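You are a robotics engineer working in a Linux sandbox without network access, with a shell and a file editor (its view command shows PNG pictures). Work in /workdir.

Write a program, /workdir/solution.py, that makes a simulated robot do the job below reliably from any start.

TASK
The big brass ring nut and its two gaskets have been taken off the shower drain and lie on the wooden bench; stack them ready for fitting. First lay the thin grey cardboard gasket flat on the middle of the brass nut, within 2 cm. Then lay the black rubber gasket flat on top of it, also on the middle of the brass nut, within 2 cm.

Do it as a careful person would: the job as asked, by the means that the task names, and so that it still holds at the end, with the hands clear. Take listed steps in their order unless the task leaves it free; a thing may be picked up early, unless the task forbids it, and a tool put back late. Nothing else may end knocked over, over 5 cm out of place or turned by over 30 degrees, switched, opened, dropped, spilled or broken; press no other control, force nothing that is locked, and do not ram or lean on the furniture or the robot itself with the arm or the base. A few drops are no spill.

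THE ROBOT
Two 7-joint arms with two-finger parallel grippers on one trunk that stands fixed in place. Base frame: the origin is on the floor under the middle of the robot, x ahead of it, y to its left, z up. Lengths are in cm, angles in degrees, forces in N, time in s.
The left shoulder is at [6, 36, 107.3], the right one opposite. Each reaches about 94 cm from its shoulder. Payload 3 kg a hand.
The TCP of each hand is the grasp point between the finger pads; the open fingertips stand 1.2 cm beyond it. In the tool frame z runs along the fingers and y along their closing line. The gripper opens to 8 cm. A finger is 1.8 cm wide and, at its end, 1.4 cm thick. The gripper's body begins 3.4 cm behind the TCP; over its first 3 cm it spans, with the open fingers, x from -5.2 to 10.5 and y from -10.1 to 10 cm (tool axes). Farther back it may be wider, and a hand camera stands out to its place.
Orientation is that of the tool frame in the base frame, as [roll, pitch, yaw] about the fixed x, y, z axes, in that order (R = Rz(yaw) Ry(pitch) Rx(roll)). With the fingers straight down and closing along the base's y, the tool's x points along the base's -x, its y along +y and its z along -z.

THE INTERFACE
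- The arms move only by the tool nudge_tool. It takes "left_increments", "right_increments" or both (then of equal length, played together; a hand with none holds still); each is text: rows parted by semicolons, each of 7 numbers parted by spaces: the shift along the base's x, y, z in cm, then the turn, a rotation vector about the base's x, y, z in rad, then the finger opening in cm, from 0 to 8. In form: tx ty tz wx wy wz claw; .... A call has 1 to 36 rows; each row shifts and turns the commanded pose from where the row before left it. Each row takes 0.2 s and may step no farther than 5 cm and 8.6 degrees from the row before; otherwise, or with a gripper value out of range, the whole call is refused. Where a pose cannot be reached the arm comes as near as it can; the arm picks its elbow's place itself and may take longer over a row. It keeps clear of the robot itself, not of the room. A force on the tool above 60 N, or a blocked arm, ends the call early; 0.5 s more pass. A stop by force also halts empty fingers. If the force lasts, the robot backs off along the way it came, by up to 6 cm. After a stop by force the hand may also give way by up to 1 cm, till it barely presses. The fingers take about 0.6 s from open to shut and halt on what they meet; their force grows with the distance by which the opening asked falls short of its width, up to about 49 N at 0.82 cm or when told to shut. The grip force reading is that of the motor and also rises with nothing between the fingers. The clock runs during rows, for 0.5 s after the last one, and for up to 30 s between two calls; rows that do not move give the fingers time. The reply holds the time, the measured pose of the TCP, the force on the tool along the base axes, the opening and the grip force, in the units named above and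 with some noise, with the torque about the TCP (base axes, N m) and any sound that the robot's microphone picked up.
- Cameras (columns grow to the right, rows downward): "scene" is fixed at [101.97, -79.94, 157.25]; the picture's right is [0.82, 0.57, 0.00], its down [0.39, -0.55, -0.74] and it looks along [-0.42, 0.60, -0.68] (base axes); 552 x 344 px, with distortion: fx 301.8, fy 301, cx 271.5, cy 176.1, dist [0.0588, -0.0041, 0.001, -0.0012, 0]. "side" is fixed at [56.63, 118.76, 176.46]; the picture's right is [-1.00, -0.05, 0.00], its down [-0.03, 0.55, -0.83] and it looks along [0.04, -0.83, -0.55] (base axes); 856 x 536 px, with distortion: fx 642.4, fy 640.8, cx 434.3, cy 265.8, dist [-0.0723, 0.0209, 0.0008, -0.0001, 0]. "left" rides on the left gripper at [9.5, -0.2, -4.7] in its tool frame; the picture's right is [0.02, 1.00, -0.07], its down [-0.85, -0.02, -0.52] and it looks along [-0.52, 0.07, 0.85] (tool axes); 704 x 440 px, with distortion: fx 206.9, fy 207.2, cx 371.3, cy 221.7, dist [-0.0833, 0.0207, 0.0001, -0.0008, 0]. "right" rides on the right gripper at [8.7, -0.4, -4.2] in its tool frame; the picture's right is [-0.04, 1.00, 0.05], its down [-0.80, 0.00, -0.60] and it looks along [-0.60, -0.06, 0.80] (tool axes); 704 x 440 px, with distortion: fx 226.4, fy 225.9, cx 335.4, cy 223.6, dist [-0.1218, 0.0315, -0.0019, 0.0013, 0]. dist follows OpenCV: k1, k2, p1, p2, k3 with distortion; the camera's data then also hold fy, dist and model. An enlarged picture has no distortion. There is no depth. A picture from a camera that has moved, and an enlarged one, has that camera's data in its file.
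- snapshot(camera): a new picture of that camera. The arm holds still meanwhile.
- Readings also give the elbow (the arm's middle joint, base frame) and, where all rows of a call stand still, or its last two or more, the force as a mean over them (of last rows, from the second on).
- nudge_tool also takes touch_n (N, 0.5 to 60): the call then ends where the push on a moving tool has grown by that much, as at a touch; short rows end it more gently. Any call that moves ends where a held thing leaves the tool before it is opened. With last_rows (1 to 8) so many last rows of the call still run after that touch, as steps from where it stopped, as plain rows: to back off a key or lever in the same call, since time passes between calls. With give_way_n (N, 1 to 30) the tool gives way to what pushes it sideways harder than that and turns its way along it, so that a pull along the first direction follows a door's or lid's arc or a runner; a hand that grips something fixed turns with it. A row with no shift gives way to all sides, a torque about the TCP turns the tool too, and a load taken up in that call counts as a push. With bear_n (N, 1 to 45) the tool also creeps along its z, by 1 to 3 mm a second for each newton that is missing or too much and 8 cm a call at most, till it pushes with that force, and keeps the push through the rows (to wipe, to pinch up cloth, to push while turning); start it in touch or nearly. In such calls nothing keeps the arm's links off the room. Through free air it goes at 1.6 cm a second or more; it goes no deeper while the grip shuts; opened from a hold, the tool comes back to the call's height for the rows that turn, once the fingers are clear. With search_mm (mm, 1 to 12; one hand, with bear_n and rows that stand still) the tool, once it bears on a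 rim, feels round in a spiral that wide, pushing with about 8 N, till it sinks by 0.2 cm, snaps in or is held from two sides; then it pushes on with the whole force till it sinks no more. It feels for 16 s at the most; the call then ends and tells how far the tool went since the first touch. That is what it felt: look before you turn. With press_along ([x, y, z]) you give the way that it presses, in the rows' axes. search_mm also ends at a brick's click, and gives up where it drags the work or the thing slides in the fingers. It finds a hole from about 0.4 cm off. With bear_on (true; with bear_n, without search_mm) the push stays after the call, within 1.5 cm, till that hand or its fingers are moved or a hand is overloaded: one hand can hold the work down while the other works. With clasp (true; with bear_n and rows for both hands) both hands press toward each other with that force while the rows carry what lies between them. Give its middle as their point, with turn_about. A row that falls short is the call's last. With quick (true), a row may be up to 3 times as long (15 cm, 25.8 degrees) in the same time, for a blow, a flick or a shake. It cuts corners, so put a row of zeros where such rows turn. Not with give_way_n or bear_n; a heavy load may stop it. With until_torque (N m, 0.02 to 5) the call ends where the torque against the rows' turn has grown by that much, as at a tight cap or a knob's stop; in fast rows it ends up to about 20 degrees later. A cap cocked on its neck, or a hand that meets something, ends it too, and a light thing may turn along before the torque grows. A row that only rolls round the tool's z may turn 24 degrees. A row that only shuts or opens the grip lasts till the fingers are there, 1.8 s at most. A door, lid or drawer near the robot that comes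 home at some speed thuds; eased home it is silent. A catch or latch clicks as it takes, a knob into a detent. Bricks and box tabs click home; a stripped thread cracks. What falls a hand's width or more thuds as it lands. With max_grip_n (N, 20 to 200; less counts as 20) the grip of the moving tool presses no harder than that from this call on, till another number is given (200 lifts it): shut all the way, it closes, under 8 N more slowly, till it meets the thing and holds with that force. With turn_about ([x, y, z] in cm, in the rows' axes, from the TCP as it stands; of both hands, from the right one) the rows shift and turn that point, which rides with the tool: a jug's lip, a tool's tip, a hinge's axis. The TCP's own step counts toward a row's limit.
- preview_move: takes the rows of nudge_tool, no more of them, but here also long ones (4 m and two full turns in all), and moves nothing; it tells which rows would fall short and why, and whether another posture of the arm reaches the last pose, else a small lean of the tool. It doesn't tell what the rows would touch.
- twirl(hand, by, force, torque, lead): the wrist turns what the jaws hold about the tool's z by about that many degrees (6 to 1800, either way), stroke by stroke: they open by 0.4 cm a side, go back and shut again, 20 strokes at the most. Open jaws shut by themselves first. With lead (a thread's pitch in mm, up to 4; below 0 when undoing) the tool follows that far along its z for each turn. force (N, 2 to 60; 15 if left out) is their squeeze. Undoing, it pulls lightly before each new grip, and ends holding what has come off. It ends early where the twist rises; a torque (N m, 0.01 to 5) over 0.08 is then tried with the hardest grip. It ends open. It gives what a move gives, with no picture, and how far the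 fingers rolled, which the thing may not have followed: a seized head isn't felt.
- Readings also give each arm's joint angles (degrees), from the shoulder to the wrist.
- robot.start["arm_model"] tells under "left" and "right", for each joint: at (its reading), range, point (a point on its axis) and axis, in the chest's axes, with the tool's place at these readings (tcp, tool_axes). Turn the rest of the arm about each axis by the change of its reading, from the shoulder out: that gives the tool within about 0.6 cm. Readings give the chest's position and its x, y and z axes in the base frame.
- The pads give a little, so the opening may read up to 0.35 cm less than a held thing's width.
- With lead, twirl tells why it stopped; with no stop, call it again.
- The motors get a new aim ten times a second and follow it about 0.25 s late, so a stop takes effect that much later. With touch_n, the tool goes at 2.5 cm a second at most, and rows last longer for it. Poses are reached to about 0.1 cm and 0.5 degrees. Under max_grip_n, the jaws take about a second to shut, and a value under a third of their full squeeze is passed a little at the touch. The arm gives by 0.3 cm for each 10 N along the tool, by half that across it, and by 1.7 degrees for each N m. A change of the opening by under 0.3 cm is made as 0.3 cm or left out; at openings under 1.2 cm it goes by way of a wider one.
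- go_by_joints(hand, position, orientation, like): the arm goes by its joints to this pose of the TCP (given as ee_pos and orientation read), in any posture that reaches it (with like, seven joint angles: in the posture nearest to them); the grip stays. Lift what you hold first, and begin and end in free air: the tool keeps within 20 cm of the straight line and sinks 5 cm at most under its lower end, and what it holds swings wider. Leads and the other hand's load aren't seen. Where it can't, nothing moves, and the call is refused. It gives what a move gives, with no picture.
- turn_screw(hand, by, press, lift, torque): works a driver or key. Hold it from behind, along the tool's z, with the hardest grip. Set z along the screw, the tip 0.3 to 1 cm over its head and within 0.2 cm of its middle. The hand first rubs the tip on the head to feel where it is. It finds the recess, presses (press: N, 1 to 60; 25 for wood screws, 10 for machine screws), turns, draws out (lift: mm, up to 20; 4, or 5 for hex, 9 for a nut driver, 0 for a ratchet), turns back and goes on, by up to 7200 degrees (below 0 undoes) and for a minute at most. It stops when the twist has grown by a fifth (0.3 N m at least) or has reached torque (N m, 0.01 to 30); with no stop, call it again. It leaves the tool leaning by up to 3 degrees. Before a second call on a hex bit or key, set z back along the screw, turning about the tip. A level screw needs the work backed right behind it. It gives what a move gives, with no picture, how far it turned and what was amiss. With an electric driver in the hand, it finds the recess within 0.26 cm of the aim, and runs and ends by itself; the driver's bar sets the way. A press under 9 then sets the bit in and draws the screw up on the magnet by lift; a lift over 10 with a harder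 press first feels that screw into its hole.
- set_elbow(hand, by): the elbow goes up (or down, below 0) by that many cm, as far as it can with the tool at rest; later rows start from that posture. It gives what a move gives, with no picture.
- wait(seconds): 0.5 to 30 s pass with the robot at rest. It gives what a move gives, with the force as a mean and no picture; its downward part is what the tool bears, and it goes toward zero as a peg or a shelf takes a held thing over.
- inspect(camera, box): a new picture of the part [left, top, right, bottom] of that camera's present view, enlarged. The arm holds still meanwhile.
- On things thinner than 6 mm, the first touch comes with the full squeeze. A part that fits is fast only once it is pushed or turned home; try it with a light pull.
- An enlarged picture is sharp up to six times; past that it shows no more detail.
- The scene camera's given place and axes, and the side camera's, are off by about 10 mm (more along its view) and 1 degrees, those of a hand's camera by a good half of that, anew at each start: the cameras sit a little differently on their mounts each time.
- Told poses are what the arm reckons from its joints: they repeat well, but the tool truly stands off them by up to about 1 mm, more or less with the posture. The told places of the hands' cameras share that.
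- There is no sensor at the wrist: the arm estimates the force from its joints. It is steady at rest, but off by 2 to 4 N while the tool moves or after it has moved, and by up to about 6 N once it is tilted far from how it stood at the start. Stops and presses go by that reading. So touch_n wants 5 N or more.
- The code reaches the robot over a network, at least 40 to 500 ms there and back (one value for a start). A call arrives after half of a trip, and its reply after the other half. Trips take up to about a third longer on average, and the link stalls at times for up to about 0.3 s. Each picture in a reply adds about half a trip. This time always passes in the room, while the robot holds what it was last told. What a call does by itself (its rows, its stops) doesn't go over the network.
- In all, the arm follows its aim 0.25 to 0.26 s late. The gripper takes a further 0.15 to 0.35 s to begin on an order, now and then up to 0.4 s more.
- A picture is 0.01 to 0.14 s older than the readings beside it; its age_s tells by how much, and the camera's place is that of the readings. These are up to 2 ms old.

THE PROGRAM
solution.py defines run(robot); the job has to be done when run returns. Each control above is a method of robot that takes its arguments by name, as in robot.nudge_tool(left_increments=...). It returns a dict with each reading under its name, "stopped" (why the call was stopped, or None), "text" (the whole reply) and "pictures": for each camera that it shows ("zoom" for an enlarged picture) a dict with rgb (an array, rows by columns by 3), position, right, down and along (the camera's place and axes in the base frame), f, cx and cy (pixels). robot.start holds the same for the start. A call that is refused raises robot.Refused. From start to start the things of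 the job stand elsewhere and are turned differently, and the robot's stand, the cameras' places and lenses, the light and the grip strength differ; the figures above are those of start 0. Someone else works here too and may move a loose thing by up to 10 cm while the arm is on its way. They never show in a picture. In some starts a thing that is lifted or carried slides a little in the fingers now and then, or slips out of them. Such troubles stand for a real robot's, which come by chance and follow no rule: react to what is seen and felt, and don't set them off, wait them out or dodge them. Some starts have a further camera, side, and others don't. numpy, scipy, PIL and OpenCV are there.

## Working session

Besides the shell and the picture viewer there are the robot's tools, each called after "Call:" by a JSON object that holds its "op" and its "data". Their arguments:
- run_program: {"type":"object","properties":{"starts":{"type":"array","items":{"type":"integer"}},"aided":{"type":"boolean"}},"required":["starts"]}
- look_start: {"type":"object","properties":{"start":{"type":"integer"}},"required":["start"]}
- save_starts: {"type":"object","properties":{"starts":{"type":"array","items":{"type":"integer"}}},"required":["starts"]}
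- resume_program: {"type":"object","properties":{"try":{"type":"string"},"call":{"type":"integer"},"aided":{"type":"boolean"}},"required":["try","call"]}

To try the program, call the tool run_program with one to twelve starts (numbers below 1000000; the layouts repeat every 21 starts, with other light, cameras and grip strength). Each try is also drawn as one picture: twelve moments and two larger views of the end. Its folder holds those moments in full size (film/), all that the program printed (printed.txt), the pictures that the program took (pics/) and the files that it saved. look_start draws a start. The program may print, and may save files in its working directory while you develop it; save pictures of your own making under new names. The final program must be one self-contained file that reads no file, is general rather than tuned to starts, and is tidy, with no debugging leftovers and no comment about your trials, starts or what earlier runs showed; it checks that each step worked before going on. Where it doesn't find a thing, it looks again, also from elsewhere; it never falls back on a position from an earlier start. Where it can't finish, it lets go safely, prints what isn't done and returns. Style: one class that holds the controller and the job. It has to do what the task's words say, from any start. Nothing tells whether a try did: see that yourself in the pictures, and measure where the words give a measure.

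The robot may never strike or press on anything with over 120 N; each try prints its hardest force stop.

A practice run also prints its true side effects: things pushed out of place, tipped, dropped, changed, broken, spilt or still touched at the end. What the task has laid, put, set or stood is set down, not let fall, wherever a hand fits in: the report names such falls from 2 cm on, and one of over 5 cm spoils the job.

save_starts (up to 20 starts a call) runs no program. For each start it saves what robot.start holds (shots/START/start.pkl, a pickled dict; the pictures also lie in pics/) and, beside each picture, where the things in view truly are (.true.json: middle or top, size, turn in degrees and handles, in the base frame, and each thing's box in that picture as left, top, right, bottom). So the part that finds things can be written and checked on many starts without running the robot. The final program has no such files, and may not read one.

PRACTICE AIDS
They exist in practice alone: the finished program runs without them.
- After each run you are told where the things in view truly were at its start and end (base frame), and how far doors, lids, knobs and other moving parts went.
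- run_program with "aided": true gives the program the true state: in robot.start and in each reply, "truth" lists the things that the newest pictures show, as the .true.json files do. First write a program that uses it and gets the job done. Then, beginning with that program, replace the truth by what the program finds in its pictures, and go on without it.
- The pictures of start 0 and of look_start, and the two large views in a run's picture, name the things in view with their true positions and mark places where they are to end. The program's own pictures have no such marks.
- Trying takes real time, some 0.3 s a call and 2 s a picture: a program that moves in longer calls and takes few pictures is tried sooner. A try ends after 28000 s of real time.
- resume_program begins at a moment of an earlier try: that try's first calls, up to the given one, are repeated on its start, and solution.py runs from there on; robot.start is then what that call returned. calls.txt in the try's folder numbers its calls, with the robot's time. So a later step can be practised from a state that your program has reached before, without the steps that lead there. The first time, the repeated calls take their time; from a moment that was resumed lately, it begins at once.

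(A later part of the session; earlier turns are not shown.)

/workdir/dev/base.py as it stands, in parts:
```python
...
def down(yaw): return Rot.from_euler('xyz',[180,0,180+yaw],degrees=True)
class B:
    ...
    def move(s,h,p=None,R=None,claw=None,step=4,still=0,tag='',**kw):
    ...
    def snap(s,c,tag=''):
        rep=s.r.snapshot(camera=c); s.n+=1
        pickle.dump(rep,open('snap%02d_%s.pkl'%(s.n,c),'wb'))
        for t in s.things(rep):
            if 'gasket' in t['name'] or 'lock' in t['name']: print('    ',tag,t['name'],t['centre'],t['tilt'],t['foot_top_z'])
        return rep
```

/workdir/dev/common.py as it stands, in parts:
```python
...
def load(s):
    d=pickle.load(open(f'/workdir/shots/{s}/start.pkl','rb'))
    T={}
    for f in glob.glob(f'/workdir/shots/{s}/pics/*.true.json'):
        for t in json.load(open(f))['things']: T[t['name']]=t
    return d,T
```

```bash
cd /workdir/runs/003_start0; ls . pics; grep -v "^right_\|^chest\|^left_" printed.txt | cut -c1-260; cat calls.txt | cut -c1-150; grep "^\['" printed.txt
```

```text
.:
calls.txt
film
film.png
pics
printed.txt
snap01_left.pkl
snap02_left.pkl
snap03_left.pkl
snap04_left.pkl
snap05_left.pkl
snap06_left.pkl
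snap07_side.pkl
snap08_left.pkl
snap09_side.pkl
solution.py

pics:
000_left.json
000_left.png
000_right.json
000_right.png
000_scene.json
000_scene.png
000_side.json
000_side.png
002_left.json
002_left.png
005_left.json
005_left.png
007_left.json
007_left.png
011_left.json
011_left.png
014_left.json
014_left.png
016_left.json
016_left.png
017_side.json
017_side.png
018_zoom.json
018_zoom.png
021_left.json
021_left.png
022_side.json
022_side.png
[{'name': 'cardboard gasket', 'centre': [71.2, 27.1, 84.3], 'size': [11.5, 11.5, 0.2], 'yaw': 121.0, 'tilt': 0, 'foot_top_z': [84.3, 84.4]}, {'name': 'brass lock nut', 'centre': [77.6, -16.3, 84.9], 'size': [11.5, 11.5, 1.4], 'yaw': 126.0, 'tilt': 0, 'foot_top
 t 2.7 [66.22, 32.1, 112.21] [179.8, -0.1, -180.0] F [-1.1, 1.0, 0.2] M [-0.19, -0.11, -0.13] w 8.01 g 0.2 stop None []
clock: 2.7
left joints allow a turn about the tool's z of: [240.0, -110.0]
['stopped', 'text', 'clock', 'left_ee_pos', 'left_orientation', 'left_contact_force', 'left_moment', 'left_width', 'left_grasp_force', 'left_joint angles', 'left_elbow', 'right_ee_pos', 'right_orientation', 'right_contact_force', 'right_moment', 'right_width',
      cardboard gasket [71.2, 27.1, 84.3] 0 [84.3, 84.4]
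      brass lock nut [77.6, -16.3, 84.9] 0 [84.3, 85.6]
      flat rubber gasket [73.7, -51.6, 84.4] 0 [84.3, 84.6]
 t 5.7 [71.17, 32.37, 94.37] [-179.9, 0.2, -180.0] F [0.9, 0.2, -0.2] M [-0.08, 0.1, -0.15] w 2.97 g 0.0 stop None []
      cardboard gasket [71.2, 27.1, 84.3] 0 [84.3, 84.4]
      brass lock nut [77.6, -16.3, 84.9] 0 [84.3, 85.6]
      flat rubber gasket [73.7, -51.6, 84.4] 0 [84.3, 84.6]
 t 7.5 [71.19, 32.27, 86.84] [-179.9, 0.0, -180.0] F [-1.0, 0.3, -0.3] M [-0.07, -0.27, -0.17] w 2.97 g 0.1 stop None []
      cardboard gasket [71.2, 27.1, 84.3] 0 [84.3, 84.4]
      brass lock nut [77.6, -16.3, 84.9] 0 [84.3, 85.6]
      flat rubber gasket [73.7, -51.6, 84.4] 0 [84.3, 84.6]
 t 11.1 [71.19, 32.3, 85.57] [180.0, 0.0, -180.0] F [-0.2, 0.6, 0.7] M [0.01, -0.1, 0.13] w 2.97 g 0.0 stop stopped in row 12 (left hand): the force on the tool changed by as much as was asked; the commanded pose now lies on the row's line, as far along as the
clock: 11.1
left joints allow a turn about the tool's z of: [240.0, -140.0]
stopped in row 12 (left hand): the force on the tool changed by as much as was asked; the commanded pose now lies on the row's line, as far along as the tool got
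 t 13.3 [71.23, 32.27, 85.57] [180.0, 0.0, -179.9] F [-1.8, 1.7, 2.4] M [0.0, -0.04, 0.13] w 2.97 g 0.4 stop None []
      cardboard gasket [71.2, 27.1, 84.3] 0 [84.3, 84.4]
      brass lock nut [77.6, -16.3, 84.9] 0 [84.3, 85.6]
      flat rubber gasket [73.7, -51.6, 84.4] 0 [84.3, 84.6]
 t 16.8 [71.24, 32.24, 85.57] [180.0, 0.0, -180.0] F [-0.5, 1.0, 3.6] M [-0.06, -0.03, 0.07] w 1.23 g 18.0 stop None []
clock: 16.8
left joints allow a turn about the tool's z of: [240.0, -140.0]
      cardboard gasket [71.2, 27.0, 84.3] 0 [84.3, 84.4]
      brass lock nut [77.6, -16.3, 84.9] 0 [84.3, 85.6]
      flat rubber gasket [73.7, -51.6, 84.4] 0 [84.3, 84.6]
 t 19.6 [71.14, 32.27, 89.24] [180.0, 0.0, -180.0] F [-0.7, 1.2, -0.6] M [-0.22, -0.19, -0.25] w 1.23 g 17.3 stop None []
clock: 19.6
left joints allow a turn about the tool's z of: [240.0, -140.0]
      cardboard gasket [71.1, 27.0, 88.0] 0 [87.9, 88.1]
      brass lock nut [77.6, -16.3, 84.9] 0 [84.3, 85.6]
      flat rubber gasket [73.7, -51.6, 84.4] 0 [84.3, 84.6]
      cardboard gasket [71.1, 27.0, 88.0] 0 [87.9, 88.1]
      brass lock nut [77.6, -16.3, 84.9] 0 [84.3, 85.6]
      flat rubber gasket [73.7, -51.6, 84.4] 0 [84.3, 84.6]
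 t 22.8 [71.14, 32.27, 97.74] [-179.8, -0.2, -179.9] F [0.6, 0.5, -0.2] M [0.09, -0.05, -0.1] w 0.0 g 38.0 stop stopped in row 5 (left hand): the held thing left the tool; the commanded pose is now the measured one []
      cardboard gasket [75.7, 28.0, 84.3] 0 [84.2, 84.4]
      brass lock nut [77.6, -16.3, 84.9] 0 [84.3, 85.6]
      flat rubber gasket [73.7, -51.6, 84.4] 0 [84.3, 84.6]
      cardboard gasket [75.7, 28.0, 84.3] 0 [84.2, 84.4]
      brass lock nut [77.6, -16.3, 84.9] 0 [84.3, 85.6]
      flat rubber gasket [73.7, -51.6, 84.4] 0 [84.3, 84.6]
1 2.7 s nudge_tool
2 3.0 s snapshot
3 5.7 s nudge_tool
4 6.0 s snapshot
5 7.5 s nudge_tool
6 7.8 s snapshot
7 11.1 s nudge_tool
8 13.3 s nudge_tool
9 13.6 s snapshot
10 16.8 s nudge_tool
11 17.1 s snapshot
12 19.6 s nudge_tool
13 19.9 s snapshot
14 20.4 s snapshot
15 20.8 s inspect
16 22.8 s nudge_tool
17 23.1 s snapshot
18 23.6 s snapshot
['stopped', 'text', 'clock', 'left_ee_pos', 'left_orientation', 'left_contact_force', 'left_moment', 'left_width', 'left_grasp_force', 'left_joint angles', 'left_elbow', 'right_ee_pos', 'right_orientation', 'right_contact_force', 'right_moment', 'right_width', 'right_grasp_force', 'right_joint angles', 'right_elbow', "left joints allow a turn about the tool's z of", 'chest position', 'chest axes', 'truth', 'pictures']
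```

View /workdir/runs/003_start0/film.png

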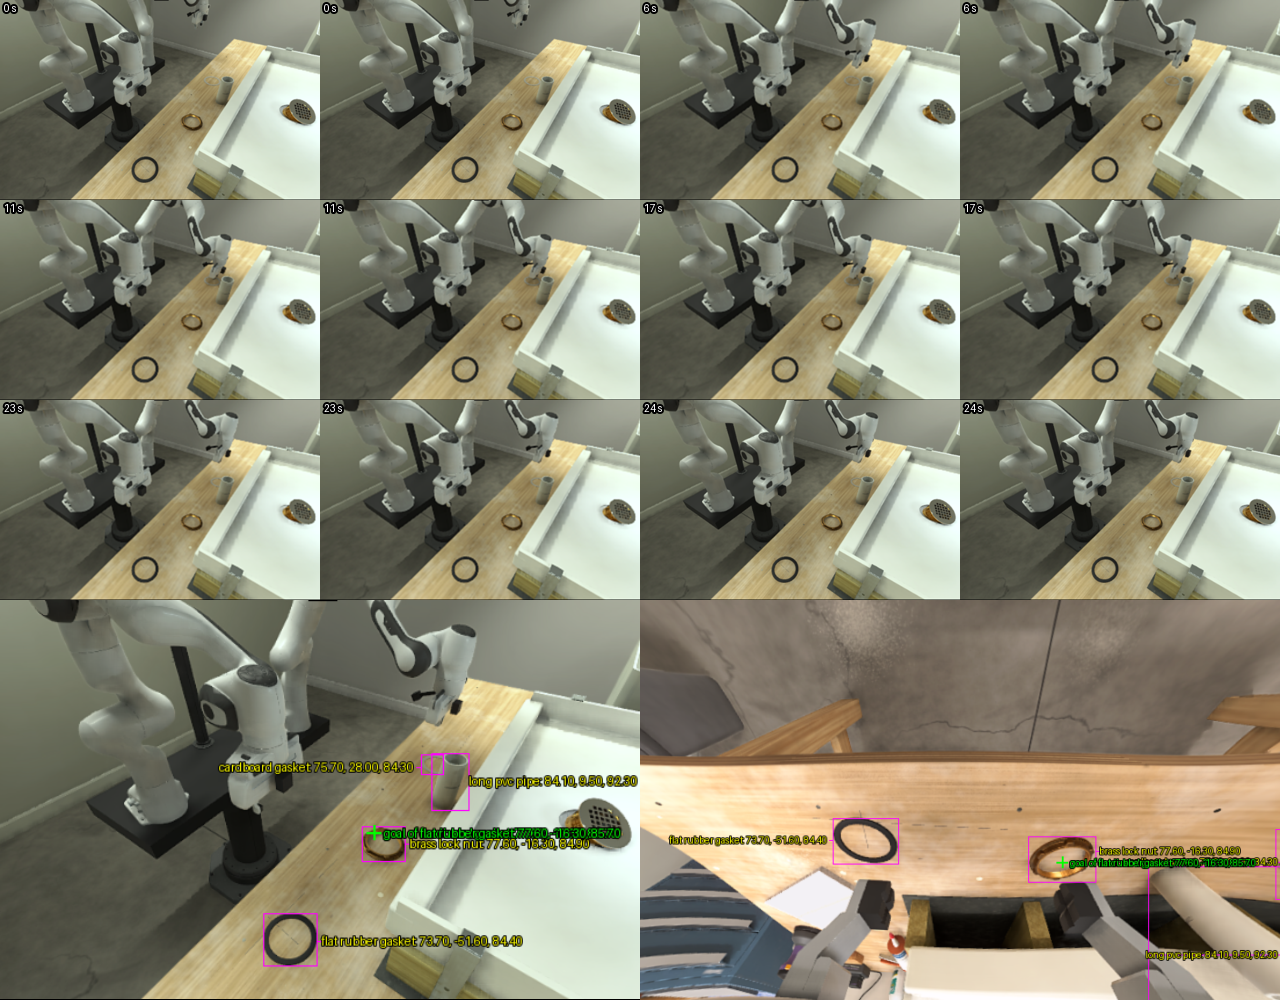

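```bash
cd /workdir; cat > dev/mont.py <<'E'
import sys,cv2,numpy as np
out=sys.argv[1]; cols=int(sys.argv[2]); W=int(sys.argv[3]); fs=sys.argv[4:]
H=int(W*440/704)
ims=[]
for f in fs:
    im=cv2.imread(f); k=min(W/im.shape[1],H/im.shape[0]); im=cv2.resize(im,None,fx=k,fy=k,interpolation=cv2.INTER_AREA if k<1 else cv2.INTER_CUBIC)
    c=np.zeros((H,W,3),np.uint8); c[:im.shape[0],:im.shape[1]]=im[:H,:W]
    cv2.putText(c,f.replace('/pics','').replace('runs/','').replace('shots/','')[-34:],(3,14),0,0.45,(0,255,255),1); ims.append(c)
while len(ims)%cols: ims.append(ims[0]*0)
cv2.imwrite(out,np.vstack([np.hstack(ims[i:i+cols]) for i in range(0,len(ims),cols)]))
E
P=runs/003_start0/pics; python3 dev/mont.py dev/m.png 2 704 $P/002_left.png $P/005_left.png $P/011_left.png $P/014_left.png $P/016_left.png $P/018_zoom.png; cat $P/018_zoom.json; python3 -c "
import cv2;print(cv2.imread('$P/018_zoom.png').shape)"
```

```text
{"position": [56.63, 118.76, 176.46], "right": [-0.9988, -0.0481, 0.0], "down": [-0.0265, 0.5504, -0.8345], "along": [0.0401, -0.8335, -0.5511], "f": 3409.1, "cx": 611.1, "cy": -288.4, "age_s": 0.111}(537, 856, 3)
```

View /workdir/dev/m.png

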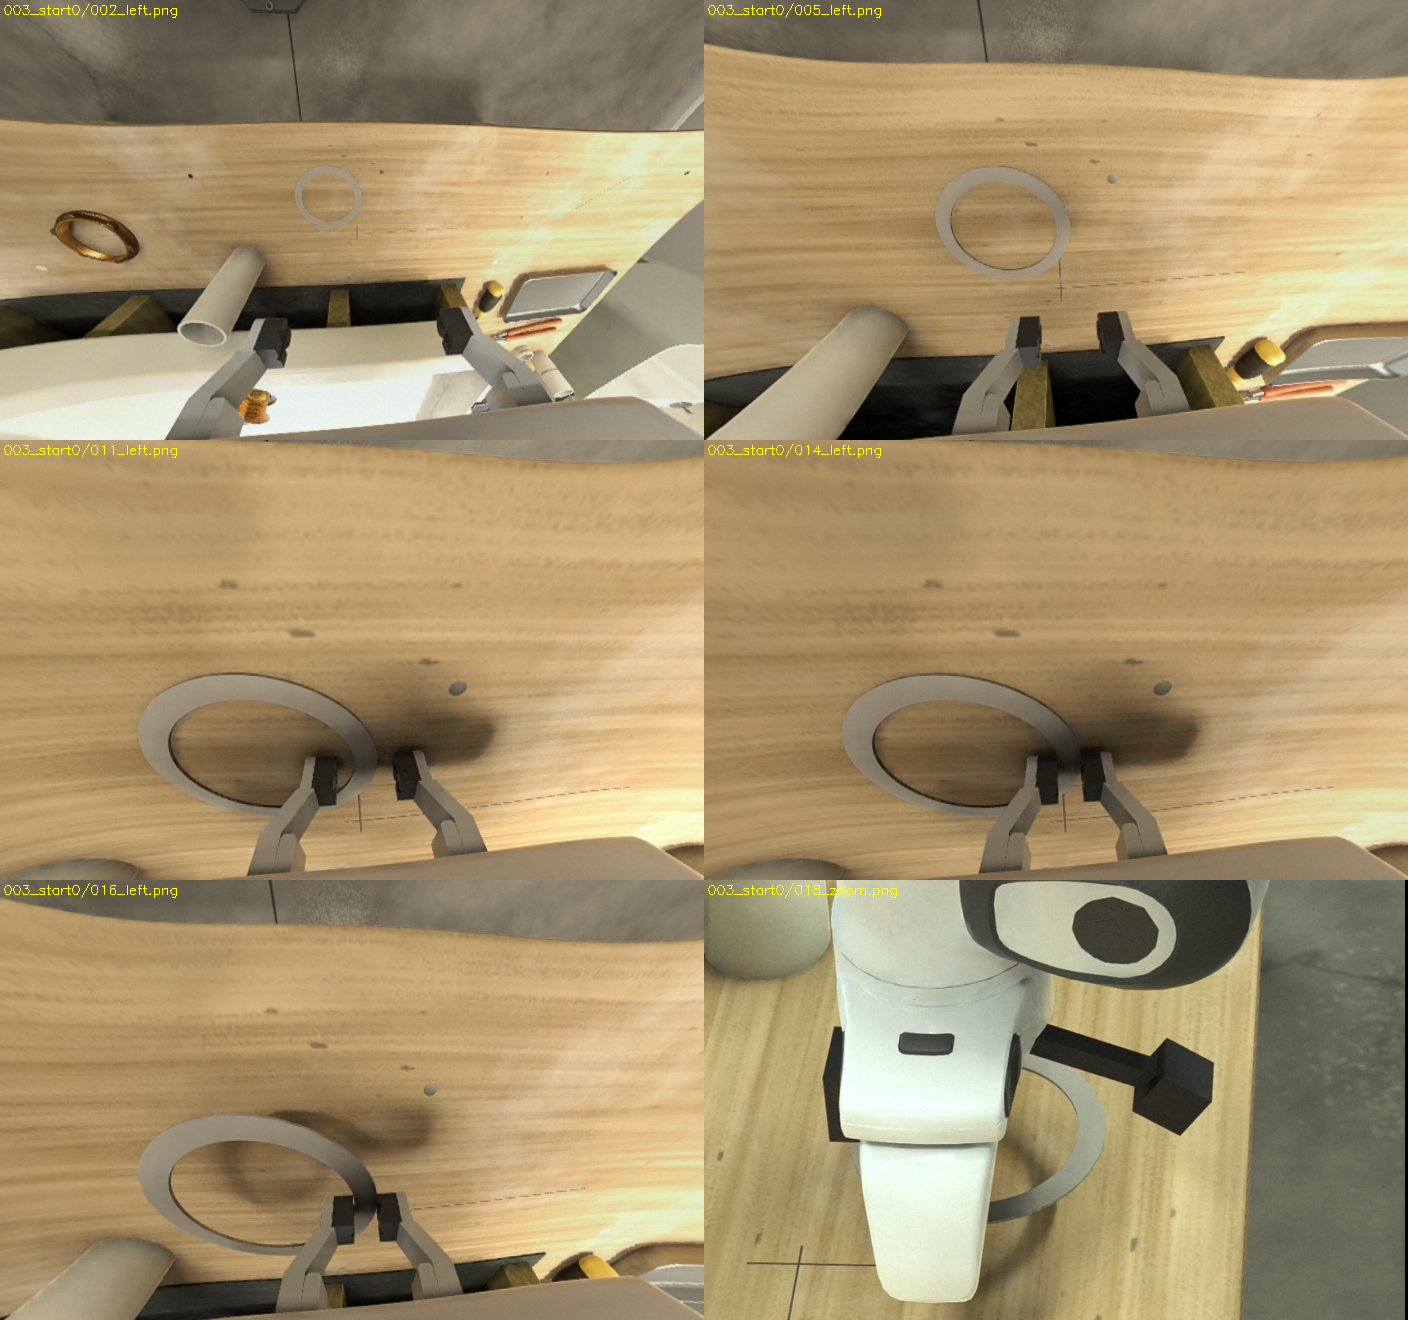

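```bash
cd /workdir; cat dev/base.py > solution.py; cat >> solution.py <<'E'
def run(robot):
    b=B(robot); h='left'
    t=b.T['cardboard gasket']; c=np.array(t['centre']); z=t['foot_top_z'][0]; R=t['size'][0]/2
    g=c+[0,R*0.89,0]
    b.move(h,[g[0],g[1],z+24],down(0),claw=3)
    b.move(h,[g[0],g[1],z+2.5],down(0))
    b.move(h,[g[0],g[1],z+0.5],down(0),step=0.15,touch_n=6)
    b.move(h,still=5,bear_n=8,tag='bear')
    b.move(h,claw=0,still=4,max_grip_n=20,bear_n=8,tag='shut'); b.snap(h)
    for k,(dz,st) in enumerate([(5,0.5),(12,0.5),(20,0.5),(5,1),(20,1),(5,2),(20,2),(5,4),(20,4),(3,2)]):
        r=b.move(h,[g[0],g[1],z+dz],step=st,tag='mv %s %s'%(dz,st))
        if r['stopped'] or r[h+'_width']<0.3: break
    b.snap(h)
E
```

```text
(no output)
```

Call:
{"op": "run_program", "data": {"starts": [0,5,8,9,11,21], "aided": true}}

```text
start 0: the program ran to its end; ended at 26 s after 11 calls; force stops 0; side effects: card gasket was dropped, not set down; cardboard gasket was let fall 15 cm into its place; picture: runs/004_start0/film.png
truly, at the start (base frame, cm): cardboard gasket middle [71.2, 27.1, 84.3], turned 121.0 degrees; brass lock nut middle [77.6, -16.3, 84.9], turned 126.0 degrees; flat rubber gasket middle [73.7, -51.6, 84.4], turned -110.0 degrees
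truly, at the end (base frame, cm): cardboard gasket middle [79.1, 24.6, 84.3], turned -163.0 degrees; brass lock nut middle [77.6, -16.3, 84.9], turned 126.0 degrees; flat rubber gasket middle [73.7, -51.6, 84.4], turned -110.0 degrees; long pvc pipe middle [84.1, 9.5, 92.3], turned 83.0 degrees
 t 2.7 [71.23, 32.25, 108.28] [179.9, 0.0, -179.9] F [-1.3, 0.8, 0.3] M [-0.15, -0.1, -0.14] w 2.97 g 0.1 stop None []
 t 4.7 [71.12, 32.12, 86.76] [180.0, 0.1, 180.0] F [0.2, 1.1, 0.2] M [-0.09, 0.09, 0.03] w 2.97 g 0.1 stop None []
 t 7.8 [71.22, 32.21, 85.56] [180.0, 0.1, -179.9] F [-0.7, 1.3, 0.8] M [0.03, -0.12, -0.01] w 2.97 g 0.0 stop stopped in row 11 (left hand): the force on the tool changed by as much as was asked; the commanded pose now lies on the row's line, as far along as the tool got []
bear t 9.8 [71.22, 32.21, 85.56] [180.0, 0.1, -179.9] F [-3.8, 1.7, 8.2] M [0.03, -0.02, 0.0] w 2.97 g 0.0 stop None []
shut t 12.6 [71.29, 32.28, 85.55] [-180.0, 0.2, -179.9] F [-0.8, 2.4, 8.0] M [-0.09, -0.11, 0.03] w 1.23 g 17.5 stop None []
      cardboard gasket [71.3, 27.1, 84.3] 0 [84.3, 84.4]
      brass lock nut [77.6, -16.3, 84.9] 0 [84.3, 85.6]
      flat rubber gasket [73.7, -51.6, 84.4] 0 [84.3, 84.6]
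mv 5 0.5 t 15.6 [71.16, 32.19, 88.95] [-180.0, 0.1, -179.9] F [-0.9, -0.6, 0.1] M [0.09, -0.21, -0.19] w 1.23 g 16.9 stop None []
mv 12 0.5 t 19.4 [71.14, 32.18, 96.31] [-180.0, 0.1, -179.9] F [-0.5, 1.0, -0.5] M [-0.05, -0.08, -0.24] w 1.23 g 17.9 stop None []
mv 20 0.5 t 23.4 [71.1, 32.21, 104.29] [179.9, 0.1, -179.9] F [0.4, 0.4, -1.3] M [-0.13, -0.01, -0.26] w 1.23 g 17.6 stop None []
mv 5 1 t 25.0 [71.23, 32.18, 99.99] [180.0, -0.1, -179.9] F [-1.0, 0.6, 1.1] M [-0.18, -0.16, 0.05] w 0.17 g 0.0 stop stopped in row 5 (left hand): the held thing left the tool; the commanded pose is now the measured one []
      cardboard gasket [79.1, 24.7, 85.0] 7 [84.2, 85.7]
      brass lock nut [77.6, -16.3, 84.9] 0 [84.3, 85.6]
      flat rubber gasket [73.7, -51.6, 84.4] 0 [84.3, 84.6]

start 5: the program ran to its end; ended at 38 s after 17 calls; force stops 0; side effects: card gasket is still touched; picture: runs/004_start5/film.png
truly, at the start (base frame, cm): cardboard gasket middle [61.2, 5.1, 75.2], turned -133.0 degrees; brass lock nut middle [74.8, -10.9, 75.8], turned -117.0 degrees; flat rubber gasket middle [58.1, -13.7, 75.3], turned 71.0 degrees; lid middle [62.8, -37.1, 84.8], turned -66.0 degrees; washing soda tub middle [62.8, -37.1, 80.0], turned -66.0 degrees
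truly, at the end (base frame, cm): cardboard gasket middle [61.2, 5.1, 77.0], turned -134.0 degrees; brass lock nut middle [74.8, -10.9, 75.8], turned -117.0 degrees; flat rubber gasket middle [58.1, -13.7, 75.3], turned 71.0 degrees; lid middle [62.8, -37.1, 84.8], turned -66.0 degrees; washing soda tub middle [62.8, -37.1, 80.0], turned -66.0 degrees
 t 1.4 [61.24, 9.56, 99.11] [180.0, 0.1, -179.9] F [-0.6, 1.9, -0.1] M [-0.01, 0.02, 0.05] w 3.0 g 0.1 stop None []
 t 3.2 [61.2, 9.7, 77.58] [180.0, 0.2, 180.0] F [-1.1, 0.4, 0.5] M [-0.24, -0.01, -0.08] w 3.0 g 0.0 stop None []
 t 6.0 [61.17, 9.68, 76.36] [180.0, 0.1, 180.0] F [-2.2, 1.3, 1.7] M [-0.18, -0.12, 0.0] w 3.0 g 0.0 stop stopped in row 11 (left hand): the force on the tool changed by as much as was asked; the commanded pose now lies on the row's line, as far along as the tool got []
bear t 7.8 [61.18, 9.68, 76.35] [180.0, 0.1, -179.9] F [-4.5, 2.4, 8.2] M [-0.13, -0.04, 0.0] w 3.0 g 0.8 stop None []
shut t 10.9 [61.24, 9.66, 76.35] [180.0, 0.0, -179.9] F [-2.8, 2.1, 8.3] M [-0.17, 0.01, 0.0] w 1.11 g 20.5 stop None []
      cardboard gasket [61.2, 5.1, 75.2] 0 [75.1, 75.3]
      brass lock nut [74.8, -10.9, 75.8] 0 [75.1, 76.4]
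      flat rubber gasket [58.1, -13.7, 75.3] 0 [75.1, 75.5]
mv 5 0.5 t 13.2 [61.09, 9.65, 79.89] [180.0, 0.0, -179.9] F [0.1, 1.5, -0.5] M [-0.19, -0.16, -0.23] w 1.11 g 21.1 stop None []
mv 12 0.5 t 16.8 [61.23, 9.64, 87.12] [180.0, 0.0, -179.9] F [-0.7, 1.3, 1.1] M [-0.14, -0.15, 0.03] w 1.11 g 20.7 stop None []
mv 20 0.5 t 20.6 [61.25, 9.69, 95.04] [180.0, 0.0, -179.9] F [-1.0, 1.8, 0.7] M [-0.22, -0.09, -0.06] w 1.11 g 20.8 stop None []
mv 5 1 t 24.2 [61.27, 9.62, 80.1] [180.0, 0.0, -179.9] F [-1.1, 1.1, -0.1] M [0.0, -0.23, -0.05] w 1.11 g 20.4 stop None []
mv 20 1 t 28.0 [61.24, 9.69, 95.1] [180.0, 0.0, -179.9] F [-0.9, 0.9, -1.2] M [-0.17, 0.04, -0.06] w 1.11 g 20.5 stop None []
mv 5 2 t 30.1 [61.12, 9.61, 80.1] [180.0, 0.0, -179.9] F [0.1, 1.1, -0.7] M [-0.22, -0.06, 0.06] w 1.11 g 20.0 stop None []
mv 20 2 t 32.3 [61.2, 9.63, 95.17] [180.0, 0.0, -179.9] F [-0.2, 0.6, -0.7] M [-0.21, -0.06, 0.04] w 1.11 g 20.6 stop None []
mv 5 4 t 33.7 [61.28, 9.58, 80.06] [180.0, 0.0, -179.9] F [-0.9, 2.1, 0.2] M [-0.25, -0.14, -0.1] w 1.11 g 20.2 stop None []
mv 20 4 t 35.1 [61.17, 9.62, 95.05] [180.0, 0.0, -179.9] F [-0.6, 1.1, -0.3] M [-0.11, 0.05, 0.01] w 1.11 g 20.5 stop None []
mv 3 2 t 37.5 [61.2, 9.63, 78.2] [180.0, 0.0, -179.9] F [-1.1, 1.5, 1.2] M [-0.26, -0.26, 0.14] w 1.11 g 20.4 stop None []
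      cardboard gasket [61.2, 5.1, 77.0] 1 [76.9, 77.1]
      brass lock nut [74.8, -10.9, 75.8] 0 [75.1, 76.4]
      flat rubber gasket [58.1, -13.7, 75.3] 0 [75.1, 75.5]

start 8: the program ran to its end; ended at 19 s after 9 calls; force stops 0; side effects: card gasket was dropped, not set down; picture: runs/004_start8/film.png
truly, at the start (base frame, cm): cardboard gasket middle [53.3, 32.1, 73.7], turned -162.0 degrees; brass lock nut middle [58.9, 12.6, 74.2], turned 47.0 degrees; flat rubber gasket middle [67.6, -3.4, 73.8], turned 162.0 degrees; lid middle [73.3, -23.3, 82.9], turned 51.0 degrees; washing soda tub middle [73.3, -23.3, 78.3], turned 51.0 degrees; flat screwdriver middle [85.7, 64.3, 75.1], turned 11.0 degrees
truly, at the end (base frame, cm): cardboard gasket middle [54.0, 31.1, 73.8], turned -91.0 degrees; brass lock nut middle [58.9, 12.6, 74.2], turned 47.0 degrees; flat rubber gasket middle [67.6, -3.4, 73.8], turned 162.0 degrees; lid middle [73.3, -23.3, 82.9], turned 51.0 degrees; washing soda tub middle [73.3, -23.3, 78.3], turned 51.0 degrees; flat screwdriver middle [85.7, 64.3, 75.1], turned 11.0 degrees
 t 1.6 [53.3, 36.6, 97.58] [-180.0, 0.1, -179.9] F [0.1, -0.4, -0.5] M [-0.11, -0.05, 0.06] w 3.03 g 0.1 stop None []
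 t 3.7 [53.29, 36.5, 76.16] [-180.0, 0.1, -179.9] F [-0.1, -0.4, -0.7] M [0.08, -0.16, 0.01] w 3.03 g 0.1 stop None []
 t 6.7 [53.31, 36.51, 74.84] [-180.0, 0.1, -179.9] F [-0.6, -1.7, 1.6] M [0.2, -0.29, 0.07] w 3.03 g 0.0 stop stopped in row 11 (left hand): the force on the tool changed by as much as was asked; the commanded pose now lies on the row's line, as far along as the tool got []
bear t 8.7 [53.31, 36.51, 74.84] [-180.0, 0.0, 179.7] F [-3.1, -1.8, 10.1] M [0.28, -0.1, 0.13] w 3.03 g 0.1 stop None []
shut t 11.3 [53.4, 36.5, 74.83] [-180.0, 0.1, 179.7] F [-1.2, -0.6, 9.0] M [-0.09, -0.11, 0.15] w 1.09 g 16.5 stop None []
      cardboard gasket [53.4, 32.1, 73.7] 0 [73.6, 73.8]
      brass lock nut [58.9, 12.6, 74.2] 0 [73.6, 74.8]
      flat rubber gasket [67.6, -3.4, 73.8] 0 [73.6, 74.0]
mv 5 0.5 t 14.3 [53.25, 36.59, 78.23] [-180.0, 0.0, 179.7] F [-1.2, -1.9, -3.1] M [0.03, -0.22, -0.17] w 1.09 g 16.8 stop None []
mv 12 0.5 t 18.2 [53.21, 36.6, 85.63] [-180.0, 0.0, 179.7] F [-1.4, -3.3, -1.9] M [0.31, -0.26, -0.06] w 0.37 g 0.0 stop stopped in row 15 (left hand): the held thing left the tool; the commanded pose is now the measured one []
      cardboard gasket [54.0, 31.3, 74.9] 14 [73.6, 76.2]
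      brass lock nut [58.9, 12.6, 74.2] 0 [73.6, 74.8]
      flat rubber gasket [67.6, -3.4, 73.8] 0 [73.6, 74.0]

start 9: the program ran to its end; ended at 34 s after 13 calls; force stops 0; side effects: none; picture: runs/004_start9/film.png
truly, at the start (base frame, cm): cardboard gasket middle [59.9, 69.7, 80.8], turned 19.0 degrees; brass lock nut middle [59.4, 12.7, 81.4], turned -128.0 degrees; flat rubber gasket middle [66.9, -11.5, 80.9], turned -18.0 degrees; long pvc pipe middle [63.7, 29.2, 88.5], turned -129.0 degrees
truly, at the end (base frame, cm): cardboard gasket middle [60.0, 69.4, 80.8], turned 22.0 degrees; brass lock nut middle [59.4, 12.7, 81.4], turned -128.0 degrees; flat rubber gasket middle [66.9, -11.5, 80.9], turned -18.0 degrees; steel parts tray middle [82.7, 87.5, 81.9], turned -84.0 degrees; flat screwdriver middle [91.6, 65.0, 82.3], turned 24.0 degrees; long pvc pipe middle [63.7, 29.2, 88.5], turned -129.0 degrees; water pump pliers middle [104.9, 85.2, 81.6], turned -78.0 degrees
 t 2.5 [59.93, 74.6, 104.67] [-180.0, -0.2, 180.0] F [-0.6, -0.1, 0.3] M [-0.08, 0.02, -0.01] w 2.97 g 0.2 stop None []
 t 4.5 [59.83, 74.75, 83.26] [179.9, 0.0, 179.9] F [0.2, 0.9, 0.9] M [-0.08, 0.06, -0.12] w 2.97 g 0.0 stop None []
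 t 7.7 [59.88, 74.64, 81.92] [180.0, 0.0, -180.0] F [-0.1, -1.6, 0.3] M [0.22, 0.02, 0.07] w 2.97 g 0.0 stop stopped in row 12 (left hand): the force on the tool changed by as much as was asked; the commanded pose now lies on the row's line, as far along as the tool got []
bear t 9.7 [59.88, 74.65, 81.92] [180.0, 0.0, -180.0] F [-2.8, -3.5, 7.9] M [0.13, 0.1, 0.06] w 2.97 g 0.5 stop None []
shut t 12.8 [59.93, 74.68, 81.92] [179.9, 0.1, -180.0] F [-0.4, -0.9, 7.9] M [0.11, 0.07, 0.04] w 1.17 g 20.7 stop None []
      cardboard gasket [59.9, 69.8, 80.8] 0 [80.7, 80.9]
      brass lock nut [59.4, 12.7, 81.4] 0 [80.7, 82.1]
      flat rubber gasket [66.9, -11.5, 80.9] 0 [80.7, 81.1]
mv 5 0.5 t 15.7 [59.91, 74.62, 85.27] [179.9, 0.0, -180.0] F [-1.0, 0.8, -0.1] M [-0.11, -0.12, -0.11] w 1.17 g 20.0 stop None []
mv 12 0.5 t 19.5 [59.92, 74.6, 92.8] [180.0, 0.0, -180.0] F [-0.2, 0.0, -0.8] M [-0.01, 0.0, -0.15] w 1.17 g 20.5 stop None []
mv 20 0.5 t 23.5 [59.9, 74.57, 100.6] [179.9, 0.0, -180.0] F [0.1, -0.8, 0.6] M [0.04, 0.07, -0.09] w 1.17 g 20.1 stop None []
mv 5 1 t 27.3 [59.88, 74.6, 85.75] [179.9, 0.0, -180.0] F [-1.2, -0.4, 0.8] M [0.01, -0.05, 0.14] w 1.17 g 20.7 stop None []
mv 20 1 t 31.1 [59.89, 74.51, 100.79] [179.9, 0.0, -180.0] F [-1.3, 0.4, 0.3] M [-0.13, -0.25, -0.11] w 1.17 g 20.4 stop None []
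mv 5 2 t 33.5 [59.9, 74.77, 86.03] [-179.7, 0.3, 180.0] F [-1.3, 0.8, -0.2] M [-0.05, -0.11, 0.11] w 0.0 g 0.0 stop stopped in row 8 (left hand): the held thing left the tool; the commanded pose is now the measured one []
      cardboard gasket [60.0, 69.4, 80.8] 0 [80.7, 80.9]
      brass lock nut [59.4, 12.7, 81.4] 0 [80.7, 82.1]
      flat rubber gasket [66.9, -11.5, 80.9] 0 [80.7, 81.1]

start 11: the program ran to its end; ended at 13 s after 8 calls; force stops 0; side effects: none; picture: runs/004_start11/film.png
truly, at the start (base frame, cm): cardboard gasket middle [64.5, 30.0, 75.6], turned 146.0 degrees; brass lock nut middle [62.0, 1.4, 76.1], turned -169.0 degrees; flat rubber gasket middle [73.1, -44.6, 75.7], turned 137.0 degrees; medium pvc pipe middle [63.0, -19.4, 81.3], turned 31.0 degrees; long pvc pipe middle [74.1, -23.9, 82.7], turned 21.0 degrees
truly, at the end (base frame, cm): cardboard gasket middle [64.7, 30.3, 75.6], turned 148.0 degrees; brass lock nut middle [62.0, 1.4, 76.1], turned -169.0 degrees; flat rubber gasket middle [73.1, -44.6, 75.7], turned 137.0 degrees; medium pvc pipe middle [63.0, -19.4, 81.3], turned 31.0 degrees; long pvc pipe middle [74.1, -23.9, 82.7], turned 21.0 degrees; flat screwdriver middle [91.5, 64.9, 77.1], turned 29.0 degrees
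 t 1.4 [64.48, 34.57, 99.52] [-179.9, 0.1, 179.9] F [-2.4, -0.2, -2.7] M [0.14, -0.02, -0.02] w 3.04 g 0.0 stop None []
 t 3.2 [64.57, 34.58, 77.99] [180.0, 0.1, 179.9] F [-0.6, 0.5, -0.2] M [0.02, 0.14, 0.11] w 3.04 g 0.0 stop None []
 t 6.0 [64.42, 34.56, 76.74] [179.8, -0.1, -179.8] F [-0.1, -0.2, -1.1] M [0.03, 0.12, 0.06] w 3.04 g 0.0 stop stopped in row 11 (left hand): the force on the tool changed by as much as was asked; the commanded pose now lies on the row's line, as far along as the tool got []
bear t 7.8 [64.43, 34.56, 76.73] [-180.0, 0.0, -179.8] F [-4.3, 0.4, 7.9] M [-0.12, 0.15, 0.03] w 3.04 g 0.0 stop None []
shut t 10.4 [64.52, 34.56, 76.85] [179.9, -0.2, -179.8] F [-2.5, 0.3, -0.7] M [0.04, -0.03, -0.01] w 0.0 g 31.6 stop stopped in row 1 (left hand): the held thing left the tool; the commanded pose is now the measured one []
      cardboard gasket [64.7, 30.3, 75.6] 0 [75.5, 75.7]
      brass lock nut [62.0, 1.4, 76.1] 0 [75.5, 76.7]
      flat rubber gasket [73.1, -44.6, 75.7] 0 [75.5, 75.8]
mv 5 0.5 t 12.8 [64.55, 34.56, 80.52] [179.9, -0.2, -179.8] F [-0.9, -0.4, -2.5] M [0.08, 0.26, 0.02] w 0.0 g 31.1 stop None []
      cardboard gasket [64.7, 30.3, 75.6] 0 [75.5, 75.7]
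      brass lock nut [62.0, 1.4, 76.1] 0 [75.5, 76.7]
      flat rubber gasket [73.1, -44.6, 75.7] 0 [75.5, 75.8]

start 21: the program ran to its end; ended at 40 s after 17 calls; force stops 0; side effects: card gasket is still touched; picture: runs/004_start21/film.png
truly, at the start (base frame, cm): cardboard gasket middle [71.2, 27.1, 84.3], turned 121.0 degrees; brass lock nut middle [77.6, -16.3, 84.9], turned 126.0 degrees; flat rubber gasket middle [73.7, -51.6, 84.4], turned -110.0 degrees
truly, at the end (base frame, cm): cardboard gasket middle [71.2, 27.1, 86.1], turned 120.0 degrees; brass lock nut middle [77.6, -16.3, 84.9], turned 126.0 degrees; flat rubber gasket middle [73.7, -51.6, 84.4], turned -110.0 degrees; long pvc pipe middle [84.1, 9.5, 92.3], turned 83.0 degrees
 t 2.6 [71.18, 32.18, 108.37] [180.0, -0.1, -179.9] F [0.6, -1.4, -2.1] M [0.01, 0.13, -0.14] w 3.01 g 0.1 stop None []
 t 4.5 [71.23, 32.24, 86.75] [-179.9, 0.0, -180.0] F [-0.2, -0.7, -1.5] M [0.19, 0.07, 0.22] w 3.01 g 0.0 stop None []
 t 7.2 [71.17, 32.3, 85.47] [-179.9, -0.1, -180.0] F [1.2, -1.4, -1.2] M [0.14, 0.22, 0.03] w 3.01 g 0.0 stop stopped in row 11 (left hand): the force on the tool changed by as much as was asked; the commanded pose now lies on the row's line, as far along as the tool got []
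bear t 9.1 [71.17, 32.3, 85.46] [180.0, 0.0, -179.9] F [-2.4, -1.0, 6.3] M [0.17, 0.29, 0.05] w 3.01 g 0.2 stop None []
shut t 12.1 [71.23, 32.26, 85.49] [180.0, 0.2, 179.7] F [0.9, -0.2, 7.3] M [-0.07, 0.34, -0.01] w 1.25 g 17.5 stop None []
      cardboard gasket [71.2, 27.1, 84.4] 0 [84.3, 84.5]
      brass lock nut [77.6, -16.3, 84.9] 0 [84.3, 85.6]
      flat rubber gasket [73.7, -51.6, 84.4] 0 [84.3, 84.6]
mv 5 0.5 t 14.6 [71.15, 32.22, 88.89] [180.0, 0.2, 179.7] F [0.6, -0.5, -2.3] M [-0.05, 0.22, -0.1] w 1.25 g 17.7 stop None []
mv 12 0.5 t 18.2 [71.14, 32.18, 96.27] [180.0, 0.2, 179.7] F [-0.3, -1.6, -4.3] M [0.09, 0.09, 0.03] w 1.25 g 17.9 stop None []
mv 20 0.5 t 22.3 [71.09, 32.23, 104.22] [180.0, 0.1, 179.7] F [1.5, -0.3, -2.3] M [0.21, 0.07, -0.01] w 1.25 g 18.0 stop None []
mv 5 1 t 25.9 [71.31, 32.19, 89.46] [180.0, 0.2, 179.7] F [-0.1, -1.6, -1.4] M [0.06, 0.07, -0.04] w 1.25 g 17.7 stop None []
mv 20 1 t 29.6 [71.14, 32.19, 104.23] [180.0, 0.1, 179.7] F [2.2, -0.9, -3.0] M [0.03, 0.4, 0.06] w 1.25 g 17.3 stop None []
mv 5 2 t 31.8 [71.21, 32.13, 89.27] [180.0, 0.2, 179.7] F [0.2, -0.8, -1.6] M [0.1, 0.11, 0.03] w 1.23 g 17.5 stop None []
mv 20 2 t 34.1 [71.27, 32.29, 104.35] [180.0, 0.2, 179.7] F [1.1, 0.2, -2.0] M [0.14, 0.14, -0.06] w 1.23 g 17.1 stop None []
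mv 5 4 t 35.5 [71.16, 32.1, 89.31] [180.0, 0.3, 179.7] F [1.1, -1.2, -0.9] M [0.2, 0.4, -0.04] w 1.23 g 17.1 stop None []
mv 20 4 t 37.0 [71.22, 32.33, 104.38] [180.0, 0.2, 179.7] F [0.6, -0.2, -1.9] M [0.12, 0.23, -0.03] w 1.23 g 17.0 stop None []
mv 3 2 t 39.4 [71.24, 32.22, 87.3] [180.0, 0.3, 179.7] F [-1.1, -0.6, -0.3] M [0.06, -0.07, -0.02] w 1.23 g 17.1 stop None []
      cardboard gasket [71.2, 27.1, 86.1] 2 [85.8, 86.4]
      brass lock nut [77.6, -16.3, 84.9] 0 [84.3, 85.6]
      flat rubber gasket [73.7, -51.6, 84.4] 0 [84.3, 84.6]
```

```bash
cd /workdir; cat dev/base.py > solution.py; cat >> solution.py <<'E'
def run(robot):
    b=B(robot); h='left'
    t=b.T['cardboard gasket']; c=np.array(t['centre']); z=t['foot_top_z'][0]; R=t['size'][0]/2
    g=c+[0,R*0.89,0]
    b.move(h,[g[0],g[1],z+24],down(0),claw=3)
    b.move(h,[g[0],g[1],z+2.5],down(0))
    b.move(h,[g[0],g[1],z+0.5],down(0),step=0.15,touch_n=6)
    b.move(h,still=5,bear_n=8,tag='bear')
    def zoom():
        p=robot.start['pictures'][h]
        rep=robot.inspect(camera=h,box=[120,200,480,425]); b.n+=1
        pickle.dump(rep,open('snap%02d_zoom.pkl'%b.n,'wb'))
        print('   ',rep['clock'],rep[h+'_width'],[(t['centre'],t['tilt']) for t in rep['truth'] if 'card' in t['name']])
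        return rep
    zoom()
    b.move(h,claw=0,still=4,max_grip_n=20,bear_n=8,tag='shut'); zoom()
    b.move(h,[g[0],g[1],z+5],step=0.5)
    for k in range(8):
        if zoom()[h+'_width']<0.3: return
        robot.wait(seconds=3)
    for k in range(10):
        b.move(h,[g[0],g[1],z+(12 if k%2==0 else 5)],step=1)
        if zoom()[h+'_width']<0.3: return
E
```

```text
(no output)
```

Call:
{"op": "run_program", "data": {"starts": [0,8,9], "aided": true}}

```text
start 0: the program crashed; ended at 12 s after 5 calls; force stops 0; side effects: none; picture: runs/005_start0/film.png
truly, at the start (base frame, cm): cardboard gasket middle [71.2, 27.1, 84.3], turned 121.0 degrees; brass lock nut middle [77.6, -16.3, 84.9], turned 126.0 degrees; flat rubber gasket middle [73.7, -51.6, 84.4], turned -110.0 degrees
truly, at the end (base frame, cm): cardboard gasket middle [71.2, 27.1, 84.3], turned 121.0 degrees; brass lock nut middle [77.6, -16.3, 84.9], turned 126.0 degrees; flat rubber gasket middle [73.7, -51.6, 84.4], turned -110.0 degrees; long pvc pipe middle [84.1, 9.5, 92.3], turned 83.0 degrees
 t 3.5 [71.1, 32.31, 108.26] [179.9, 0.0, 180.0] F [-0.6, 0.2, -0.3] M [-0.07, -0.21, 0.0] w 2.97 g 0.1 stop None []
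 t 6.2 [71.31, 32.17, 86.73] [179.9, 0.0, 180.0] F [-0.2, 1.0, 0.0] M [-0.14, -0.04, -0.03] w 2.97 g 0.0 stop None []
 t 9.4 [71.26, 32.13, 85.56] [180.0, 0.0, 180.0] F [-1.1, 0.3, -0.1] M [0.0, -0.24, 0.03] w 2.97 g 0.0 stop stopped in row 12 (left hand): the force on the tool changed by as much as was asked; the commanded pose now lies on the row's line, as far along as the tool got []
bear t 11.4 [71.26, 32.13, 85.56] [180.0, 0.0, 179.9] F [-4.3, 0.7, 7.7] M [-0.03, -0.15, 0.02] w 2.97 g 0.0 stop None []
Traceback (most recent call last):
  File "solution.py", line 46, in run
    zoom()
    ~~~~^^
  File "solution.py", line 44, in zoom
    print('   ',rep['clock'],rep[h+'_width'],[(t['centre'],t['tilt']) for t in rep['truth'] if 'card' in t['name']])
                ~~~^^^^^^^^^
KeyError: 'clock'

start 8: the program crashed; ended at 10 s after 5 calls; force stops 0; side effects: none; picture: runs/005_start8/film.png
truly, at the start (base frame, cm): cardboard gasket middle [53.3, 32.1, 73.7], turned -162.0 degrees; brass lock nut middle [58.9, 12.6, 74.2], turned 47.0 degrees; flat rubber gasket middle [67.6, -3.4, 73.8], turned 162.0 degrees; lid middle [73.3, -23.3, 82.9], turned 51.0 degrees; washing soda tub middle [73.3, -23.3, 78.3], turned 51.0 degrees; flat screwdriver middle [85.7, 64.3, 75.1], turned 11.0 degrees
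truly, at the end (base frame, cm): cardboard gasket middle [53.3, 32.1, 73.7], turned -162.0 degrees; brass lock nut middle [58.9, 12.6, 74.2], turned 47.0 degrees; flat rubber gasket middle [67.6, -3.4, 73.8], turned 162.0 degrees; lid middle [73.3, -23.3, 82.9], turned 51.0 degrees; washing soda tub middle [73.3, -23.3, 78.3], turned 51.0 degrees; flat screwdriver middle [85.7, 64.3, 75.1], turned 11.0 degrees
 t 1.6 [53.29, 36.51, 97.58] [179.9, 0.1, -179.9] F [-1.0, -0.5, -0.2] M [-0.02, -0.15, 0.08] w 3.03 g 0.1 stop None []
 t 3.7 [53.3, 36.65, 76.12] [179.9, 0.1, -179.9] F [-0.3, -0.6, -0.7] M [0.09, -0.17, 0.02] w 3.03 g 0.1 stop None []
 t 6.9 [53.36, 36.54, 74.85] [-179.8, -0.3, 180.0] F [-0.3, -2.1, -0.2] M [0.26, -0.07, 0.01] w 3.03 g 0.1 stop stopped in row 12 (left hand): the force on the tool changed by as much as was asked; the commanded pose now lies on the row's line, as far along as the tool got []
bear t 8.9 [53.36, 36.54, 74.84] [-180.0, -0.1, -179.9] F [-1.9, -1.4, 9.0] M [0.38, -0.09, 0.02] w 3.03 g 0.1 stop None []
Traceback (most recent call last):
  File "solution.py", line 46, in run
    zoom()
    ~~~~^^
  File "solution.py", line 44, in zoom
    print('   ',rep['clock'],rep[h+'_width'],[(t['centre'],t['tilt']) for t in rep['truth'] if 'card' in t['name']])
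                ~~~^^^^^^^^^
KeyError: 'clock'

start 9: the program crashed; ended at 10 s after 5 calls; force stops 0; side effects: none; picture: runs/005_start9/film.png
truly, at the start (base frame, cm): cardboard gasket middle [59.9, 69.7, 80.8], turned 19.0 degrees; brass lock nut middle [59.4, 12.7, 81.4], turned -128.0 degrees; flat rubber gasket middle [66.9, -11.5, 80.9], turned -18.0 degrees; long pvc pipe middle [63.7, 29.2, 88.5], turned -129.0 degrees
truly, at the end (base frame, cm): cardboard gasket middle [59.9, 69.7, 80.8], turned 19.0 degrees; brass lock nut middle [59.4, 12.7, 81.4], turned -128.0 degrees; flat rubber gasket middle [66.9, -11.5, 80.9], turned -18.0 degrees; steel parts tray middle [82.7, 87.5, 81.9], turned -84.0 degrees; flat screwdriver middle [91.6, 65.0, 82.3], turned 24.0 degrees; long pvc pipe middle [63.7, 29.2, 88.5], turned -129.0 degrees; water pump pliers middle [104.9, 85.2, 81.6], turned -78.0 degrees
 t 2.5 [59.93, 74.6, 104.67] [-180.0, -0.2, 180.0] F [-0.6, -0.1, 0.3] M [-0.08, 0.02, -0.01] w 2.97 g 0.2 stop None []
 t 4.5 [59.83, 74.75, 83.26] [179.9, 0.0, 179.9] F [0.2, 0.9, 0.9] M [-0.08, 0.06, -0.12] w 2.97 g 0.0 stop None []
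 t 7.7 [59.88, 74.64, 81.92] [180.0, 0.0, -180.0] F [-0.1, -1.6, 0.3] M [0.22, 0.02, 0.07] w 2.97 g 0.0 stop stopped in row 12 (left hand): the force on the tool changed by as much as was asked; the commanded pose now lies on the row's line, as far along as the tool got []
bear t 9.7 [59.88, 74.65, 81.92] [180.0, 0.0, -180.0] F [-2.8, -3.5, 7.9] M [0.13, 0.1, 0.06] w 2.97 g 0.5 stop None []
Traceback (most recent call last):
  File "solution.py", line 46, in run
    zoom()
    ~~~~^^
  File "solution.py", line 44, in zoom
    print('   ',rep['clock'],rep[h+'_width'],[(t['centre'],t['tilt']) for t in rep['truth'] if 'card' in t['name']])
                ~~~^^^^^^^^^
KeyError: 'clock'
```

```bash
cd /workdir; python3 -c "
import pickle
d=pickle.load(open('runs/005_start0/snap01_zoom.pkl','rb')); print(d.keys(), d['text'])
d=pickle.load(open('runs/003_start0/snap01_left.pkl','rb')); print(d.keys(), d['text'])"
python3 - <<'E'
s=open('solution.py').read()
s=s.replace("rep['clock'],rep[h+'_width']","b.last['clock'],b.last[h+'_width'],b.last[h+'_grasp_force']").replace("        return rep\n    zoom()","        return b.last\n    zoom()").replace("robot.wait(seconds=3)","b.last=robot.wait(seconds=3)")
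open('solution.py','w').write(s)
E
```

```text
dict_keys(['stopped', 'text', '1.80 times; it has an f, cx and cy of its own', 'truth', 'pictures']) 1.80 times; it has an f, cx and cy of its own
dict_keys(['stopped', 'text', 'taken', 'truth', 'pictures']) taken
```

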